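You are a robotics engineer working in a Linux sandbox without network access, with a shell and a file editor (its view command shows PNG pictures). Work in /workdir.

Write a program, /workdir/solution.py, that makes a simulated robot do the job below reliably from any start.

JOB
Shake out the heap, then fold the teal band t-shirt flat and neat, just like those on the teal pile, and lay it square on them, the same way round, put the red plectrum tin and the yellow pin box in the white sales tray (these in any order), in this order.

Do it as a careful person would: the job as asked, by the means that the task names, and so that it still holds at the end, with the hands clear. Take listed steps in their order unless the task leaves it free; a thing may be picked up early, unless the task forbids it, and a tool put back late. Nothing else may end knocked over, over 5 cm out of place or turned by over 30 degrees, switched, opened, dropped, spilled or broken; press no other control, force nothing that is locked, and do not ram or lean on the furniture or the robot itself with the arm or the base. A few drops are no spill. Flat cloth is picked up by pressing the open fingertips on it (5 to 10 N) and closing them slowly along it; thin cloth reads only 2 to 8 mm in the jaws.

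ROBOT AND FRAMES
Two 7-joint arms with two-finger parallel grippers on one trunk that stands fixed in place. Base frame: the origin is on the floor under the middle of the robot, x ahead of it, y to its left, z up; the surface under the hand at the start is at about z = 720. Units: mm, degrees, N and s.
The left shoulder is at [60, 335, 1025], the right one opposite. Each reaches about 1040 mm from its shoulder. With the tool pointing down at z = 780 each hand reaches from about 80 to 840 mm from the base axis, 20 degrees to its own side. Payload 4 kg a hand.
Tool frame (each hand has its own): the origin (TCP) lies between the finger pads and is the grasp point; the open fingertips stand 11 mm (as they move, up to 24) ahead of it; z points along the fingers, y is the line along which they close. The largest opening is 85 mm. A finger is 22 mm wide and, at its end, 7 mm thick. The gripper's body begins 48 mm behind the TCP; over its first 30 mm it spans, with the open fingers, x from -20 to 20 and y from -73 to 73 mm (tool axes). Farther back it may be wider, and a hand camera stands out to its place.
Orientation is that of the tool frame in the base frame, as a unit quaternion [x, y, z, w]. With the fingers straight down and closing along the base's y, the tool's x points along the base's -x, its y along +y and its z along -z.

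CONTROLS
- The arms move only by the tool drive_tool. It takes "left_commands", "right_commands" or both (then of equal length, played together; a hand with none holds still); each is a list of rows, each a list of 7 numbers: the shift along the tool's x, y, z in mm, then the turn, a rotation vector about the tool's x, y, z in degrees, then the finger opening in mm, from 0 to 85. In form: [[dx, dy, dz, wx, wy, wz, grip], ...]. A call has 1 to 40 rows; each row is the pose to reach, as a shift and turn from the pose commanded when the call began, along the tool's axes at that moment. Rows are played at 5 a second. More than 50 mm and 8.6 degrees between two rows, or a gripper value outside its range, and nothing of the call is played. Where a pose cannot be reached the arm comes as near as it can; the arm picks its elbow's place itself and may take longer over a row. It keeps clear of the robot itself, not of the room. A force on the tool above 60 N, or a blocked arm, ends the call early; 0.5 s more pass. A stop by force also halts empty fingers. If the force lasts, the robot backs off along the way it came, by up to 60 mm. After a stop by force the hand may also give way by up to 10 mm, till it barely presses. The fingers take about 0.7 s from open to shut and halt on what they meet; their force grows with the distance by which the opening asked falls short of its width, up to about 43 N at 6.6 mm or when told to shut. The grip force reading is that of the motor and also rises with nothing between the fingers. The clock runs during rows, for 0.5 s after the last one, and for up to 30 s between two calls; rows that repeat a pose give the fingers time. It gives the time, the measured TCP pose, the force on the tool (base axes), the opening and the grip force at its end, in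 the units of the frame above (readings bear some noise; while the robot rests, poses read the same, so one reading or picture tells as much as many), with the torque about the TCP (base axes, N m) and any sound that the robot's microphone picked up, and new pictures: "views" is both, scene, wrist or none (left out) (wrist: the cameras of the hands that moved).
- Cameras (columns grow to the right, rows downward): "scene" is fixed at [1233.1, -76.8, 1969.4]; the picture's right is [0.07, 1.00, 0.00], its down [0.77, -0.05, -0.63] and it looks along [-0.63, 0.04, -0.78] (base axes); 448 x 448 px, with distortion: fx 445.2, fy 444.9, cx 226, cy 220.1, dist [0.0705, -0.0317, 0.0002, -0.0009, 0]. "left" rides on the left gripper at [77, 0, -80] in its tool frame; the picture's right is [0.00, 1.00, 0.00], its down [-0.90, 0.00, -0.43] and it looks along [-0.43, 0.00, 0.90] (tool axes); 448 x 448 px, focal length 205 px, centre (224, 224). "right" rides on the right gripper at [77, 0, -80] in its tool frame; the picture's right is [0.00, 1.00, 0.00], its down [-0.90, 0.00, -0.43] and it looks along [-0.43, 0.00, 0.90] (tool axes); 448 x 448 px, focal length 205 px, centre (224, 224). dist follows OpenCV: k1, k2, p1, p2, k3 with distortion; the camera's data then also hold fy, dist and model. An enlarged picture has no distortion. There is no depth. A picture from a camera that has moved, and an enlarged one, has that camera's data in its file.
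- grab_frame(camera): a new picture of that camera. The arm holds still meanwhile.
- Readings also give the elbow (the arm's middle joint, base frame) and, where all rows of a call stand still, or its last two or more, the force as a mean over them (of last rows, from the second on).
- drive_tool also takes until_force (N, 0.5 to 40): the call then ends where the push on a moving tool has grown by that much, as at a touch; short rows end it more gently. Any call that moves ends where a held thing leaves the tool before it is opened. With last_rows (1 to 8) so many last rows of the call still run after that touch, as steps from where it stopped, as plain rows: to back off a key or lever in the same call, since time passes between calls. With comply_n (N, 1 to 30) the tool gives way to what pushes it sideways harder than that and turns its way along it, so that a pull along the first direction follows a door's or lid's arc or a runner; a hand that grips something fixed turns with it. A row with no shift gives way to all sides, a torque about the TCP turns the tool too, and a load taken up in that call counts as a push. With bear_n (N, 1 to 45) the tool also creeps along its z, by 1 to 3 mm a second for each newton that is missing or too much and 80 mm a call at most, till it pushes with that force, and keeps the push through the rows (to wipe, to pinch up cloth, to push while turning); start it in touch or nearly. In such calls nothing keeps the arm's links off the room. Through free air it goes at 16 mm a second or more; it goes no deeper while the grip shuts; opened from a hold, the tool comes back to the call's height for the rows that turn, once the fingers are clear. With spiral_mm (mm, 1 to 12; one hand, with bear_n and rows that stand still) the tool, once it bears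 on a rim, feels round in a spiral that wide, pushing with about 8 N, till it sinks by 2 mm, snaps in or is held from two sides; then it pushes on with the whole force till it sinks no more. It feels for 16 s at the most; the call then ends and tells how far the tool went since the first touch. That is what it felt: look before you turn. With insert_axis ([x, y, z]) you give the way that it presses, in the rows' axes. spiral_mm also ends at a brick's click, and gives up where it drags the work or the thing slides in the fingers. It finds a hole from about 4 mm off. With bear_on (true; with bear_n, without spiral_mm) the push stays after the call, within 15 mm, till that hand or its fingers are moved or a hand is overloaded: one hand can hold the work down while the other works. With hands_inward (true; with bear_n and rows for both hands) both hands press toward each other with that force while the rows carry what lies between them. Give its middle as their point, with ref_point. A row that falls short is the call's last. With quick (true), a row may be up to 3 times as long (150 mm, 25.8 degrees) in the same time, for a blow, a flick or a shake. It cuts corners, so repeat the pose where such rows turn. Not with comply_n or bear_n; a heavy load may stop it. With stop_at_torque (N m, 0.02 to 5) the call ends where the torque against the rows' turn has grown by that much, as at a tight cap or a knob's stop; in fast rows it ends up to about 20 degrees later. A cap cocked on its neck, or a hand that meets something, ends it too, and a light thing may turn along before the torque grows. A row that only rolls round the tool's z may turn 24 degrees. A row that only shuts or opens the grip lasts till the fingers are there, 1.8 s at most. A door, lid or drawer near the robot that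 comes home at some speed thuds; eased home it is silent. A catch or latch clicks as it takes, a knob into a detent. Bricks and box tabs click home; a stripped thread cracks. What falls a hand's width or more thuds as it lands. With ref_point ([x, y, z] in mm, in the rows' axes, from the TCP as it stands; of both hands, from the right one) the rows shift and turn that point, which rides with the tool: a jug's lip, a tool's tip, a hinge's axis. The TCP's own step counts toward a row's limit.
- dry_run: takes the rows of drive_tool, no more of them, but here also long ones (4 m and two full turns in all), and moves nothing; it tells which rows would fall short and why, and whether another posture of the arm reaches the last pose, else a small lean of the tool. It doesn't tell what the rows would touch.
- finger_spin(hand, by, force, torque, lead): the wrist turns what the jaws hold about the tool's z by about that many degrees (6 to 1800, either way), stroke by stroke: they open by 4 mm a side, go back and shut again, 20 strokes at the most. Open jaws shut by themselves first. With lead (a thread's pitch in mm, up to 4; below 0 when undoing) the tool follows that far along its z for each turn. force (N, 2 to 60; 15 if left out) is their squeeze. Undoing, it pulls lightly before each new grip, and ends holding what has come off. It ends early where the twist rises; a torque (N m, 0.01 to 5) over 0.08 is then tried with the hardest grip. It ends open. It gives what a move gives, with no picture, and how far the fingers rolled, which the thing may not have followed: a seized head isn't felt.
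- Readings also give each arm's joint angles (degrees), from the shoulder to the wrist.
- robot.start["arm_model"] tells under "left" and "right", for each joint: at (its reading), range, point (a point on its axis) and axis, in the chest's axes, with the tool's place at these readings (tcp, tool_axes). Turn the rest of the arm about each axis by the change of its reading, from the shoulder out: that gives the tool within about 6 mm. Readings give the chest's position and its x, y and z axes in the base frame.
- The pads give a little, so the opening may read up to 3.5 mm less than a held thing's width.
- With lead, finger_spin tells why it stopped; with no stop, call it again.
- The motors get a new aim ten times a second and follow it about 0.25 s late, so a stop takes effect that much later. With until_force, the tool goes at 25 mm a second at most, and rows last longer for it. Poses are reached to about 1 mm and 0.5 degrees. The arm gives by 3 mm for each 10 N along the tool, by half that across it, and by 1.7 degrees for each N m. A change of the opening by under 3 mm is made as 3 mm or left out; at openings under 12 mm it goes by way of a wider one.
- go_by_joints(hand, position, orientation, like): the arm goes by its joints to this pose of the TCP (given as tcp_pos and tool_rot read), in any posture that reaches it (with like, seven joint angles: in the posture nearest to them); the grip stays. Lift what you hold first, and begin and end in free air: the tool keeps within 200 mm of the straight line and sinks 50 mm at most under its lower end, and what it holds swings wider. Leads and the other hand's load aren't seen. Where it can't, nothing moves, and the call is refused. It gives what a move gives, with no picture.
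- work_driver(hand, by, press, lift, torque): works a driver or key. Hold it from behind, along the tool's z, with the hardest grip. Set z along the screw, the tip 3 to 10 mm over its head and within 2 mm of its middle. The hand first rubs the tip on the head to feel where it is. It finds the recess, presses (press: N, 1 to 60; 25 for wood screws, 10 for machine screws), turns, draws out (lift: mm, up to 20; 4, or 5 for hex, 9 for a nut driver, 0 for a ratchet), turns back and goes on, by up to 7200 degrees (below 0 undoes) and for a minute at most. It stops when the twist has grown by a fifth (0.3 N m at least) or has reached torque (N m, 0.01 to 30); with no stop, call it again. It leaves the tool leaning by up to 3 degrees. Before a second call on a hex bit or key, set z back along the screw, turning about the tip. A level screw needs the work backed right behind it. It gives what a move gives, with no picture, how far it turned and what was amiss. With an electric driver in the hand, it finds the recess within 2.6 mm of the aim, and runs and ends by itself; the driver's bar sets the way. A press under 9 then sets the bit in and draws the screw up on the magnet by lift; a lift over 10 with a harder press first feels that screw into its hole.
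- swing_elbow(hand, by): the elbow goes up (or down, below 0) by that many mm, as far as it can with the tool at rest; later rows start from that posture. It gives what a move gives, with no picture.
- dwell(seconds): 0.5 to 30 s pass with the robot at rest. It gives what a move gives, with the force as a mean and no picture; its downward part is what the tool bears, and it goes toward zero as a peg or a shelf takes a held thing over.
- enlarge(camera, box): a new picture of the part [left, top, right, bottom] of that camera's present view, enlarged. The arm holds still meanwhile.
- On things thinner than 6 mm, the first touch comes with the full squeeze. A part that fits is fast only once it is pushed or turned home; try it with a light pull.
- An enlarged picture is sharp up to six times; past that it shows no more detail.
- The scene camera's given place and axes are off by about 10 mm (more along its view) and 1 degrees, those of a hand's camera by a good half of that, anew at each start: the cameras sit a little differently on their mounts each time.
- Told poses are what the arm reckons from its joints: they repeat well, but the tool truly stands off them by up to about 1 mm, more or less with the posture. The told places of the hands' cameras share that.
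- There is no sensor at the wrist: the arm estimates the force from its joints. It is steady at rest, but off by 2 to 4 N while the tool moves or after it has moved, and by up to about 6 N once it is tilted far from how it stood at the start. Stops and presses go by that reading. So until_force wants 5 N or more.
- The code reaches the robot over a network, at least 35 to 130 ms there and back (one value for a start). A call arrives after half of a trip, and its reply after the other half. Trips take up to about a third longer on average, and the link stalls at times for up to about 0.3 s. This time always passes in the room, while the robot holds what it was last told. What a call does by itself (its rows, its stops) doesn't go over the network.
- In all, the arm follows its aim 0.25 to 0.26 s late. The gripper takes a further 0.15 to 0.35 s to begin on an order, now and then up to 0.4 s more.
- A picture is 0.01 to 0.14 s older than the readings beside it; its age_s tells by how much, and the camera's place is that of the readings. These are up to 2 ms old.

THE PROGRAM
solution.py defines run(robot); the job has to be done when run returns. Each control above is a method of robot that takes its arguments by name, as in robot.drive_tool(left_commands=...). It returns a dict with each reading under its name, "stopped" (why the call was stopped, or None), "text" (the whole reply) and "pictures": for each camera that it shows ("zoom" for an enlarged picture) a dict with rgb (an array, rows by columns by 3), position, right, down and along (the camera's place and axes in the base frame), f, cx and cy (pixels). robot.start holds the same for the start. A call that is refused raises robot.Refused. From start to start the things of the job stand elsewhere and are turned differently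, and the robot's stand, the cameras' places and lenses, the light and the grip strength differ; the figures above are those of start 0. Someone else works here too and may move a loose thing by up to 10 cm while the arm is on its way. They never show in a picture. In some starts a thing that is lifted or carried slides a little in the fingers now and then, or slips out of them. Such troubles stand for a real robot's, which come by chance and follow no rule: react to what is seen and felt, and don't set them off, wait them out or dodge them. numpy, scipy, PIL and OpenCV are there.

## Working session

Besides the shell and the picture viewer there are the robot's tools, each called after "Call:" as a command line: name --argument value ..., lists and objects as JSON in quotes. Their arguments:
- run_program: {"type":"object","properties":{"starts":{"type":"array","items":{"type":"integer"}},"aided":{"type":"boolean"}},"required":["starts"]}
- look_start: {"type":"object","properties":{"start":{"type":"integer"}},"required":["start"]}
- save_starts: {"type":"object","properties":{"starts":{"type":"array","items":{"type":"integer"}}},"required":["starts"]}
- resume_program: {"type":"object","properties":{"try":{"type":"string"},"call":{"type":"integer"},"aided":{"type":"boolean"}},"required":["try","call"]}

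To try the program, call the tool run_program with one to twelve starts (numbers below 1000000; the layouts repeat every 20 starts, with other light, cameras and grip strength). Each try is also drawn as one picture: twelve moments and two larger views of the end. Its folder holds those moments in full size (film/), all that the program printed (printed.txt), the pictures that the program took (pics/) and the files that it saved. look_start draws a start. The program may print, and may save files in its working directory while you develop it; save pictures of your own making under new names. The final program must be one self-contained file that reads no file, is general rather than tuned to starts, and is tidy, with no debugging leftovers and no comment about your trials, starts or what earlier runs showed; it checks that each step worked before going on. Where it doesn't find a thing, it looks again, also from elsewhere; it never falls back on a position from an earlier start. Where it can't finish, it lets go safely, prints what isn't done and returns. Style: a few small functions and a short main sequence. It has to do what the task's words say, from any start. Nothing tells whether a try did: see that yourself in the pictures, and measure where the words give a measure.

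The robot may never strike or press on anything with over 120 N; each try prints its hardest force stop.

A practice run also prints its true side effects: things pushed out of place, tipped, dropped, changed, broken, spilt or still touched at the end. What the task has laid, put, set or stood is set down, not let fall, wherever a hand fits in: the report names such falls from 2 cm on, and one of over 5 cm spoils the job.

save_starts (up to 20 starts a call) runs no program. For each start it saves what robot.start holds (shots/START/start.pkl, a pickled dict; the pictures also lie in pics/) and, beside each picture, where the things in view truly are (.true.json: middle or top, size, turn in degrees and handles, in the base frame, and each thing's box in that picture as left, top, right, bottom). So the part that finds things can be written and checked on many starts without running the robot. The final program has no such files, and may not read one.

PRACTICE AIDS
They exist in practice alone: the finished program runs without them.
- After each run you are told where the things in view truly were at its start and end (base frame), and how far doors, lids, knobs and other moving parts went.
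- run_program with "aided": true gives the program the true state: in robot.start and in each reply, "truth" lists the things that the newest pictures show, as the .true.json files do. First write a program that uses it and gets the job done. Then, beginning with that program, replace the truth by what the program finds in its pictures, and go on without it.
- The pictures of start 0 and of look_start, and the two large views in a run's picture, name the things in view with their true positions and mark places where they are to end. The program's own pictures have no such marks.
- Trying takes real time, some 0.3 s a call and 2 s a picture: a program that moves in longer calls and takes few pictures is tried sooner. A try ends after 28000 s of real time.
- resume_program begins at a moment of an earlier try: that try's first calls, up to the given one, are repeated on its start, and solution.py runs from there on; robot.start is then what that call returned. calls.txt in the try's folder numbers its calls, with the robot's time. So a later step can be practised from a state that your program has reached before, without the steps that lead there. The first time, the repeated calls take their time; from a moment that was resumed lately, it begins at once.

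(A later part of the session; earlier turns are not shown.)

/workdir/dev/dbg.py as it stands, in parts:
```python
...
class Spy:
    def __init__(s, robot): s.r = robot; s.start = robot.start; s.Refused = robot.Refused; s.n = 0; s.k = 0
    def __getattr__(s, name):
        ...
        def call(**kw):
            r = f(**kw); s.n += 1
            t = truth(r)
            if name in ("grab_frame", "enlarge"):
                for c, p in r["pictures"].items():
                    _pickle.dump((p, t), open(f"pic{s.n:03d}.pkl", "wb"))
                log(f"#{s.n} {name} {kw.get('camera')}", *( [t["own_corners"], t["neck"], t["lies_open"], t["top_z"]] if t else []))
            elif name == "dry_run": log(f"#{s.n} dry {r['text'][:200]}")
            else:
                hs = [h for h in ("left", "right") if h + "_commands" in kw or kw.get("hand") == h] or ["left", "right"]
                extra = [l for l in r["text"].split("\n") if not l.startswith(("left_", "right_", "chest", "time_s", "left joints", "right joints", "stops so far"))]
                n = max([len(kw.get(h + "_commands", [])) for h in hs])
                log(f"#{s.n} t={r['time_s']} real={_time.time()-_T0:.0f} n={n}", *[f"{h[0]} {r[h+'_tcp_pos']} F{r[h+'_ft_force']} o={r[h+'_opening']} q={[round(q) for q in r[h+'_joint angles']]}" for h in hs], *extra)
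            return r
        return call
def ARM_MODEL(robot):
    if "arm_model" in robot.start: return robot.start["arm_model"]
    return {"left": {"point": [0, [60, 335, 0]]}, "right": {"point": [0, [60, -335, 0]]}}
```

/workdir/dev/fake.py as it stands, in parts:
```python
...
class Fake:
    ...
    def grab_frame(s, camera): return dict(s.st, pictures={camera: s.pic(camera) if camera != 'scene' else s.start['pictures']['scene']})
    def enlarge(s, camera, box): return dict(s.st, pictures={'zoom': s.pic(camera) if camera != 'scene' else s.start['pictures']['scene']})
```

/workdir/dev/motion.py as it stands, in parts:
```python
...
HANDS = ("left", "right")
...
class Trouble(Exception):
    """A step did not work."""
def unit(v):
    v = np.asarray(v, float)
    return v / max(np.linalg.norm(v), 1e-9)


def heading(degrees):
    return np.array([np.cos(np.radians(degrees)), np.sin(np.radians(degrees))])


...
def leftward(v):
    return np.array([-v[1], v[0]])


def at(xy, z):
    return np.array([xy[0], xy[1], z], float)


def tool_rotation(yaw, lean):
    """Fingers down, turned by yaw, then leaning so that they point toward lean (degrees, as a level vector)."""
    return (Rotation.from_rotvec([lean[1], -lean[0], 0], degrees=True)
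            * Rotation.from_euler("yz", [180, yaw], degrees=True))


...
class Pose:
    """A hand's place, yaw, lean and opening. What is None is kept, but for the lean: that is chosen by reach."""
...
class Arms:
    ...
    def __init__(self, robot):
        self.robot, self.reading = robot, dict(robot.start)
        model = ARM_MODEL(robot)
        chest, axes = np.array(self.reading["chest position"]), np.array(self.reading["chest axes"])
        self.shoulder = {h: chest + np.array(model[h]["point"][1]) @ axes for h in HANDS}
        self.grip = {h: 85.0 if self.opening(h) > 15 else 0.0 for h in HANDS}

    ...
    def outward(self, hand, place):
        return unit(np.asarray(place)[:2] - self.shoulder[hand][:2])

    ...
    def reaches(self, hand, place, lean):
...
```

View /workdir/v/a.png

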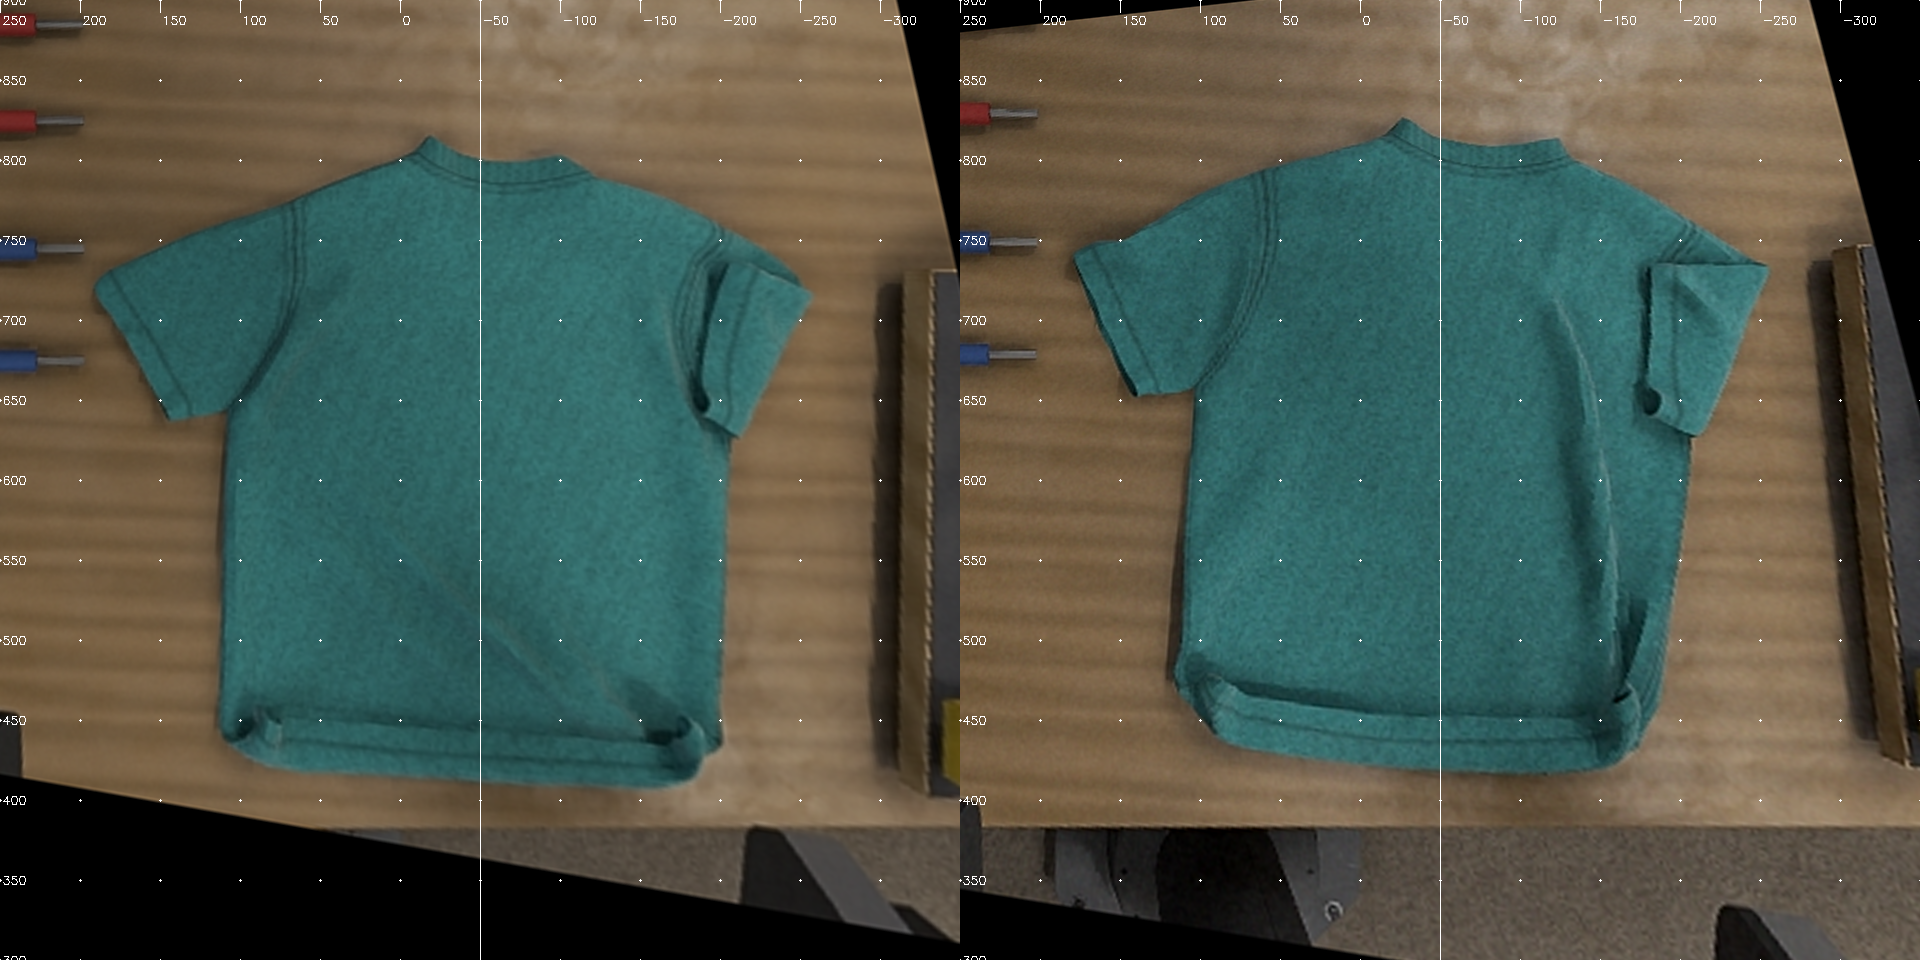

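```bash
cd /workdir; cat > dev/vision.py <<'EOF'


# ---------------------------------------------------------------- pictures

CAMERA_IN_TOOL = np.array([77.0, 0.0, -80.0])
CAMERA_AXES_IN_TOOL = np.array([[0, 1, 0], [-0.9026, 0, -0.4305], [-0.4305, 0, 0.9026]])
CELL = 2.0


class View:
    """A picture with its camera. The mount's error (shift in mm, turn in degrees, tool axes) is taken out."""

    def __init__(self, picture, hand=None, tool=None, mount=np.zeros(6)):
        self.picture, self.rgb, self.hand, self.tool = picture, picture["rgb"], hand, tool
        self.focal, self.middle = picture["f"], np.array([picture["cx"], picture["cy"]]) - 0.5
        self.correct(mount)

    def correct(self, mount):
        self.origin = np.array(self.picture["position"], float)
        self.axes = np.array([self.picture[k] for k in ("right", "down", "along")], float)
        if self.tool is not None:
            self.origin = self.origin + self.tool.apply(mount[:3])
            self.axes = Rotation.from_rotvec(self.tool.apply(mount[3:]), degrees=True).apply(self.axes)

    def pixels(self, points):
        seen = (points - self.origin) @ self.axes.T
        return self.middle + self.focal * seen[..., :2] / np.maximum(seen[..., 2:], 1e-3)

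    def rays(self, pixels):
        flat = (np.asarray(pixels, float) - self.middle) / self.focal
        return np.concatenate([flat, np.ones_like(flat[..., :1])], axis=-1) @ self.axes

    def on_level(self, pixels, z):
        rays = self.rays(pixels)
        return self.origin[:2] + rays[..., :2] * (z - self.origin[2]) / rays[..., 2:]

    def from_above(self, grid, z):
        """The picture laid on the grid at height z, and where it is neither cut off nor hidden by the fingers."""
        points = np.dstack([grid.points, np.full(grid.points.shape[:2], z)]).astype(np.float32)
        pixels = self.pixels(points).astype(np.float32)
        shown = ((pixels > 0) & (pixels < np.array(self.rgb.shape[1::-1]) - 1)).all(axis=-1)
        if self.tool is not None:
            right, down, along = np.moveaxis((points - self.origin) @ self.tool.apply(CAMERA_AXES_IN_TOOL).T, -1, 0)
            shown &= (down < 0.1 * along) | ((np.abs(right) < 0.25 * along) & (down < 0.6 * along))
        return cv2.remap(self.rgb, pixels, None, cv2.INTER_LINEAR), shown


class Grid:
    """A square of level cells; rows run along ahead, columns to its left."""

    def __init__(self, middle, half, ahead=(1.0, 0.0), cell=CELL):
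        self.cell, self.axes = cell, np.array([ahead, leftward(ahead)], float)
        self.corner = np.asarray(middle, float)[:2] - half * self.axes.sum(axis=0)
        self.points = self.place(np.moveaxis(np.indices((int(2 * half / cell),) * 2), 0, -1))

    def place(self, cells):
        return self.corner + np.asarray(cells) * self.cell @ self.axes

    def cells(self, places):
        return (np.asarray(places) - self.corner) @ self.axes.T / self.cell


def channels(rgb):
    return np.moveaxis(cv2.GaussianBlur(rgb, (3, 3), 0.7).astype(np.float32), -1, 0)


def is_teal(rgb):
    r, g, b = channels(rgb)
    return (g - r > 0.1 * (g + r) + 3) & (b < 1.3 * g) & (b > 0.6 * g)


def is_wood(rgb):
    r, g, b = channels(rgb)
    return (r - b > 0.12 * (r + b)) & (r > 0.95 * g) & (g > 0.52 * r) & (b > 0.22 * r) & (r > 45)


def disc(radius):
    return cv2.getStructuringElement(cv2.MORPH_ELLIPSE, (2 * int(radius) + 1,) * 2)


def morph(mask, how, radius):
    return cv2.morphologyEx(mask.astype(np.uint8), how, disc(radius)) > 0


def blobs(mask, least):
    """The connected parts with at least so many cells, holes filled, the largest first."""
    count, labels, stats, _ = cv2.connectedComponentsWithStats(mask.astype(np.uint8))
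    order = [i for i in np.argsort(-stats[:, cv2.CC_STAT_AREA]) if i and stats[i, cv2.CC_STAT_AREA] >= least]
    return [ndimage.binary_fill_holes(labels == i) for i in order]


class Eyes:
    """Aims the hand cameras and takes their pictures."""

    def __init__(self, arms):
        self.arms, self.mount = arms, {h: np.zeros(6) for h in HANDS}

    def view(self, hand, picture):
        return View(picture, hand, Rotation.from_quat(self.arms.reading[hand + "_tool_rot"]), self.mount[hand])

    def whole(self, hand):
        return self.view(hand, self.arms.robot.grab_frame(camera=hand)["pictures"][hand])

    def close_up(self, hand, target, radius):
        tool = Rotation.from_quat(self.arms.reading[hand + "_tool_rot"])
        rim = np.array([target + at(radius * heading(a), 0) for a in range(0, 360, 30)])
        seen = tool.inv().apply(rim - self.arms.place(hand)) - CAMERA_IN_TOOL
        seen = seen @ CAMERA_AXES_IN_TOOL.T
        lens = self.arms.lens[hand]
        pixels = lens["middle"] + lens["focal"] * seen[:, :2] / np.maximum(seen[:, 2:], 1)
        side = int(np.clip(np.ptp(pixels, axis=0).max(), lens["size"] / 6, lens["size"]))
        corner = np.clip((pixels.min(axis=0) + pixels.max(axis=0) - side) / 2, 0, lens["size"] - side).astype(int)
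        reply = self.arms.robot.enlarge(camera=hand, box=[*corner.tolist(), *(corner + side).tolist()])
        return self.view(hand, reply["pictures"]["zoom"])

    def aim(self, hand, target, offset, yaw):
        """The pose with the camera at target + offset, or as near as the arm gets, looking at target."""
        camera = target + np.asarray(offset, float)
        inward = -at(self.arms.outward(hand, camera), 0)
        for back in sorted(range(-200, 500, 10), key=abs):
            sight = unit(target - camera - back * inward)
            lean = unit(sight[:2]) * np.degrees(np.arccos(-sight[2])) - 7 * heading(yaw)
            place = camera + back * inward - tool_rotation(yaw, lean).apply(CAMERA_IN_TOOL)
            if self.arms.reaches(hand, place, lean):
                return Pose(place, yaw, lean, 85)
        raise Trouble(f"the {hand} camera cannot be aimed at {target.round()}")
EOF
python3 - <<'EOF'
s=open('/workdir/dev/motion.py').read()
s=s.replace('''        model = ARM_MODEL(robot)
''','''        model, pictures = START(robot)["arm_model"], START(robot)["pictures"]
        self.lens = {h: dict(focal=pictures[h]["f"], middle=np.array([pictures[h]["cx"], pictures[h]["cy"]]),
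                             size=len(pictures[h]["rgb"])) for h in HANDS}
''')
open('/workdir/dev/motion.py','w').write(s)
s=open('/workdir/dev/dbg.py').read()
s=s[:s.index('def ARM_MODEL')]+'''def START(robot):
    if "arm_model" in robot.start: return robot.start
    p = dict(f=205.1, cx=224., cy=224., rgb=np.zeros((448, 448, 3)))
    return {"arm_model": {"left": {"point": [0, [60, 335, 0]]}, "right": {"point": [0, [60, -335, 0]]}}, "pictures": {"left": p, "right": p}}
'''
s=s.replace('''_pickle.dump((p, t), open(f"pic{s.n:03d}.pkl", "wb"))''','''p = dict(p, hand=kw["camera"], tool=s.last.get(kw["camera"] + "_tool_rot"), all=r.get("truth"))
                    _pickle.dump((p, t), open(f"pic{s.n:03d}.pkl", "wb"))''')
s=s.replace('''s.n = 0; s.k = 0''','''s.n = 0; s.last = dict(robot.start)''').replace('''r = f(**kw); s.n += 1''','''r = f(**kw); s.n += 1; s.last.update(r)''')
open('/workdir/dev/dbg.py','w').write(s)
EOF
cat > dev/survey1.py <<'EOF'


def teal_things(views, table):
    """Rough places of the heap (teal with bare table round it) and the pile (teal with a board round it)."""
    grid, found = Grid((300, -100), 1100, cell=6), {"heap": [], "pile": []}
    for view in views:
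        rgb, shown = view.from_above(grid, table + 55)
        wood = is_wood(rgb)
        for blob in blobs(morph(is_teal(rgb) & shown, cv2.MORPH_CLOSE, 1), 9000 / 36):
            ring = morph(blob, cv2.MORPH_DILATE, 6) & ~morph(blob, cv2.MORPH_DILATE, 1) & shown
            around = morph(blob, cv2.MORPH_DILATE, 25) & ~blob & shown
            r, g, b = rgb[blob].T.astype(float)
            printed = np.mean((np.maximum(r, g) < 0.6 * np.median(g)) & (g < 1.3 * r + 5)) > 0.04
            if wood[around].mean() > 0.3:
                kind = "pile" if printed and wood[ring].mean() < 0.6 else "heap" if wood[ring].mean() > 0.5 else None
                if kind:
                    found[kind].append(grid.points[blob].mean(axis=0))
    return {kind: np.median(places, axis=0) for kind, places in found.items() if places}
EOF
cat > dev/t2.py <<'EOF'
import pickle, json, glob
exec(open('dev/motion.py').read()+open('dev/vision.py').read()+open('dev/survey1.py').read())
for i in range(20):
    s=pickle.load(open(f'shots/{i}/start.pkl','rb'))
    th=[t for c in ['scene','left','right'] for t in json.load(open(f'shots/{i}/pics/000_{c}.true.json'))['things']]
    tr={'heap':[t['centre'] for t in th if t['name']=='teal band t-shirt'][:1],'pile':[t['centre'] for t in th if t['name']=='folded teal t-shirt'][:1]}
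    V=[View(s['pictures'][h],h,Rotation.from_quat(s[h+'_tool_rot'])) for h in HANDS]+[View(s['pictures']['scene'])]
    print(i,[{k:((v-tr[k][0][:2]).round().tolist() if tr[k] else v.round().tolist()) for k,v in teal_things(vs,720).items()} for vs in ([V[0]],[V[1]],[V[2]])])
EOF
python3 dev/t2.py
```

```text
0 [{'heap': [-9.0, -21.0]}, {}, {'heap': [66.0, -31.0], 'pile': [34.0, -29.0]}]
1 [{}, {'pile': [-20.0, 64.0]}, {'heap': [11.0, 24.0]}]
2 [{'heap': [-10.0, -15.0]}, {}, {'heap': [24.0, 19.0], 'pile': [17.0, -3.0]}]
3 [{'heap': [-1.0, -23.0]}, {}, {'heap': [28.0, 18.0]}]
4 [{'heap': [-0.0, -8.0]}, {'pile': [-55.0, 21.0]}, {'heap': [25.0, 14.0], 'pile': [19.0, 17.0]}]
5 [{}, {}, {'heap': [30.0, 16.0], 'pile': [842.0, -493.0]}]
6 [{'heap': [-11.0, -14.0]}, {'pile': [-61.0, 15.0]}, {'heap': [31.0, 1.0], 'pile': [8.0, -4.0]}]
7 [{'heap': [16.0, -27.0]}, {'pile': [-27.0, -0.0]}, {'heap': [-6.0, 0.0]}]
8 [{'heap': [-6.0, -46.0]}, {}, {'heap': [7.0, -18.0], 'pile': [-6.0, 7.0]}]
9 [{'heap': [-5.0, -12.0]}, {}, {'heap': [26.0, -47.0], 'pile': [-9.0, -11.0]}]
10 [{'heap': [-7.0, -16.0]}, {'pile': [-52.0, 13.0]}, {'heap': [24.0, 21.0], 'pile': [0.0, 2.0]}]
11 [{'heap': [-1.0, -39.0]}, {'pile': [-9.0, -12.0]}, {'heap': [-12.0, 13.0], 'pile': [-28.0, -22.0]}]
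12 [{'heap': [-12.0, -30.0]}, {'pile': [-41.0, 8.0]}, {'heap': [-11.0, 20.0], 'pile': [-14.0, 19.0]}]
13 [{}, {}, {'heap': [-5.0, -5.0], 'pile': [-17.0, 11.0]}]
14 [{'heap': [0.0, -15.0]}, {}, {'heap': [35.0, -27.0], 'pile': [12.0, -3.0]}]
15 [{'heap': [3.0, -43.0]}, {'pile': [-32.0, -12.0]}, {'pile': [-11.0, -5.0]}]
16 [{}, {'pile': [-15.0, 8.0]}, {'heap': [-78.0, -22.0], 'pile': [-29.0, -23.0]}]
17 [{'heap': [-8.0, -10.0]}, {'pile': [-25.0, -10.0]}, {'heap': [16.0, 8.0], 'pile': [-3.0, 5.0]}]
18 [{'heap': [2.0, -13.0]}, {'pile': [-53.0, -5.0]}, {'heap': [11.0, -58.0], 'pile': [-4.0, -7.0]}]
19 [{'heap': [-17.0, -18.0]}, {}, {'heap': [8.0, 6.0], 'pile': [772.0, -524.0]}]
```

```bash
cd /workdir; ls; ls dev runs; cat dev/motion.py; cat dev/dbg.py
```

```text
dev
pics
runs
shots
solution.py
start0
tmp
v
dev:
dbg.py
e1.py
e2.py
e3.py
e4.py
fake.py
lib0.py
mont.py
motion.py
survey1.py
t1.py
t2.py
vis.py
vision.py

runs:
002_start0
003_start0
003_start10
003_start6
003_start8
004_start0
004_start10
004_start11
004_start12
004_start20
004_start26
004_start6
004_start8
005_start0
005_start10
005_start11
005_start12
005_start6
005_start8
import numpy as np
import cv2
from scipy import ndimage, optimize
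from scipy.spatial.transform import Rotation

HANDS = ("left", "right")
SIDE = {"left": 1, "right": -1}
OTHER = {"left": "right", "right": "left"}
UPPER_ARM, FOREARM, HAND_LENGTH = 421.0, 314.0, 310.0
LONGEST_REACH = 712.0


class Trouble(Exception):
    """A step did not work."""


def unit(v):
    v = np.asarray(v, float)
    return v / max(np.linalg.norm(v), 1e-9)


def heading(degrees):
    return np.array([np.cos(np.radians(degrees)), np.sin(np.radians(degrees))])


def bearing(v):
    return float(np.degrees(np.arctan2(v[1], v[0])))


def wrap(degrees):
    return (degrees + 180.0) % 360.0 - 180.0


def leftward(v):
    return np.array([-v[1], v[0]])


def at(xy, z):
    return np.array([xy[0], xy[1], z], float)


def tool_rotation(yaw, lean):
    """Fingers down, turned by yaw, then leaning so that they point toward lean (degrees, as a level vector)."""
    return (Rotation.from_rotvec([lean[1], -lean[0], 0], degrees=True)
            * Rotation.from_euler("yz", [180, yaw], degrees=True))


def finger_axis(lean):
    angle = np.radians(np.hypot(*lean))
    return at(unit(lean) * np.sin(angle), -np.cos(angle))


class Pose:
    """A hand's place, yaw, lean and opening. What is None is kept, but for the lean: that is chosen by reach."""

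    def __init__(self, place=None, yaw=None, lean=None, grip=None, step=110.0):
        self.place, self.yaw, self.lean, self.grip, self.step = place, yaw, lean, grip, step


class Arms:
    """Moves both hands through poses given in the base frame."""

    def __init__(self, robot):
        self.robot, self.reading = robot, dict(robot.start)
        model, pictures = START(robot)["arm_model"], START(robot)["pictures"]
        self.lens = {h: dict(focal=pictures[h]["f"], middle=np.array([pictures[h]["cx"], pictures[h]["cy"]]),
                             size=len(pictures[h]["rgb"])) for h in HANDS}
        chest, axes = np.array(self.reading["chest position"]), np.array(self.reading["chest axes"])
        self.shoulder = {h: chest + np.array(model[h]["point"][1]) @ axes for h in HANDS}
        self.grip = {h: 85.0 if self.opening(h) > 15 else 0.0 for h in HANDS}

    def opening(self, hand):
        return self.reading[hand + "_opening"]

    def place(self, hand):
        return np.array(self.reading[hand + "_tcp_pos"], float)

    def outward(self, hand, place):
        return unit(np.asarray(place)[:2] - self.shoulder[hand][:2])

    def pose(self, hand):
        rotation = Rotation.from_quat(self.reading[hand + "_tool_rot"])
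        z = rotation.apply([0, 0, 1])
        lean = unit(z[:2]) * np.degrees(np.arccos(np.clip(-z[2], -1, 1)))
        yaw = bearing((rotation.inv() * tool_rotation(0, lean)).apply([1, 0, 0]))
        middle = bearing(self.outward(hand, self.place(hand))) + SIDE[hand] * (180 - self.reading[hand + "_joint angles"][6])
        return Pose(self.place(hand), middle + wrap(yaw - middle), lean, self.grip[hand])

    def easy_yaw(self, hand, place, closing=None):
        """The yaw that has the camera on the far side and, if given, the fingers closing along that level line."""
        middle = bearing(self.outward(hand, place)) + SIDE[hand] * 180
        return middle if closing is None else middle + (bearing(closing) - 90 - middle + 90) % 180 - 90

    def reaches(self, hand, place, lean):
        axis = finger_axis(lean)
        arm = place - HAND_LENGTH * axis - self.shoulder[hand]
        span = np.linalg.norm(arm)
        if not 280 < span < LONGEST_REACH:
            return False
        elbow_gain = np.arccos((span ** 2 + FOREARM ** 2 - UPPER_ARM ** 2) / (2 * span * FOREARM))
        return np.degrees(np.arccos(arm @ axis / span) - 0.5 * elbow_gain) < 106

    def least_lean(self, hand, place, way=None, lean=(0, 0), most=100):
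        """The lean, with as little added along way as brings place into reach; None if none does."""
        way = self.outward(hand, place) if way is None else way
        for extra in np.arange(0, most + 1, 1.0):
            if self.reaches(hand, place, lean + extra * way):
                return lean + extra * way
        return None

    def complete(self, hand, goal, before):
        place = before.place if goal.place is None else np.asarray(goal.place, float)
        lean = goal.lean if goal.lean is not None else before.lean if goal.place is None else np.zeros(2)
        lean = self.least_lean(hand, place, lean=np.asarray(lean, float))
        if lean is None:
            raise Trouble(f"the {hand} hand does not reach {place.round()}")
        return Pose(place, before.yaw if goal.yaw is None else goal.yaw, lean,
                    before.grip if goal.grip is None else goal.grip, goal.step)

    def between(self, hand, a, b, share):
        place, lean = a.place + share * (b.place - a.place), a.lean + share * (b.lean - a.lean)
        eased = self.least_lean(hand, place, lean=lean)
        return Pose(place, a.yaw + share * (b.yaw - a.yaw), lean if eased is None else eased, b.grip)

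    def move(self, goals, turn=20.0, **options):
        """Takes each hand through its list of poses, both in step."""
        now = {h: self.pose(h) for h in goals}
        paths = {h: [] for h in goals}
        for k in range(max(map(len, goals.values()))):
            aim = {h: self.complete(h, g[k] if k < len(g) else Pose(), now[h]) for h, g in goals.items()}
            count = int(np.ceil(max(max(np.linalg.norm(aim[h].place - now[h].place) / aim[h].step, 1,
                                        np.hypot(aim[h].yaw - now[h].yaw, np.linalg.norm(aim[h].lean - now[h].lean)) / turn)
                                    for h in goals)))
            for h in goals:
                paths[h] += [self.between(h, now[h], aim[h], (i + 1) / count) for i in range(count)]
            now = aim
        return self.play(paths, **options)

    def play(self, paths, **options):
        if not any(k in options for k in ("bear_n", "until_force")):
            options["quick"] = True
        for first in range(0, max(map(len, paths.values())), 40):
            rows = {}
            for hand, path in paths.items():
                back, origin = Rotation.from_quat(self.reading[hand + "_tool_rot"]).inv(), self.place(hand)
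                part = path[first:first + 40]
                rows[hand + "_commands"] = [[*back.apply(p.place - origin).tolist(),
                                             *(back * tool_rotation(p.yaw, p.lean)).as_rotvec(degrees=True).tolist(),
                                             float(p.grip)] for p in part]
                self.grip[hand] = part[-1].grip
            reply = self.robot.drive_tool(views="none", **rows, **options)
            self.reading.update(reply)
            if reply["stopped"] and "until_force" not in options:
                raise Trouble(reply["stopped"])
        if options.get("quick"):
            for hand, path in paths.items():
                if np.linalg.norm(self.place(hand) - path[-1].place) > 15:
                    raise Trouble(f"the {hand} hand fell short of {path[-1].place.round()}")
        return reply
# ---- development aids ----
import time as _time, pickle as _pickle
_T0 = _time.time(); _LOG = open("log.txt", "w")
def log(*a):
    print(*a, file=_LOG, flush=True)
def truth(r, name="teal band t-shirt"):
    for x in r.get("truth") or []:
        if x["name"] == name: return x
class Spy:
    def __init__(s, robot): s.r = robot; s.start = robot.start; s.Refused = robot.Refused; s.n = 0; s.last = dict(robot.start)
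    def __getattr__(s, name):
        f = getattr(s.r, name)
        def call(**kw):
            r = f(**kw); s.n += 1; s.last.update(r)
            t = truth(r)
            if name in ("grab_frame", "enlarge"):
                for c, p in r["pictures"].items():
                    p = dict(p, hand=kw["camera"], tool=s.last.get(kw["camera"] + "_tool_rot"), all=r.get("truth"))
                    _pickle.dump((p, t), open(f"pic{s.n:03d}.pkl", "wb"))
                log(f"#{s.n} {name} {kw.get('camera')}", *( [t["own_corners"], t["neck"], t["lies_open"], t["top_z"]] if t else []))
            elif name == "dry_run": log(f"#{s.n} dry {r['text'][:200]}")
            else:
                hs = [h for h in ("left", "right") if h + "_commands" in kw or kw.get("hand") == h] or ["left", "right"]
                extra = [l for l in r["text"].split("\n") if not l.startswith(("left_", "right_", "chest", "time_s", "left joints", "right joints", "stops so far"))]
                n = max([len(kw.get(h + "_commands", [])) for h in hs])
                log(f"#{s.n} t={r['time_s']} real={_time.time()-_T0:.0f} n={n}", *[f"{h[0]} {r[h+'_tcp_pos']} F{r[h+'_ft_force']} o={r[h+'_opening']} q={[round(q) for q in r[h+'_joint angles']]}" for h in hs], *extra)
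            return r
        return call
def START(robot):
    if "arm_model" in robot.start: return robot.start
    p = dict(f=205.1, cx=224., cy=224., rgb=np.zeros((448, 448, 3)))
    return {"arm_model": {"left": {"point": [0, [60, 335, 0]]}, "right": {"point": [0, [60, -335, 0]]}}, "pictures": {"left": p, "right": p}}
```

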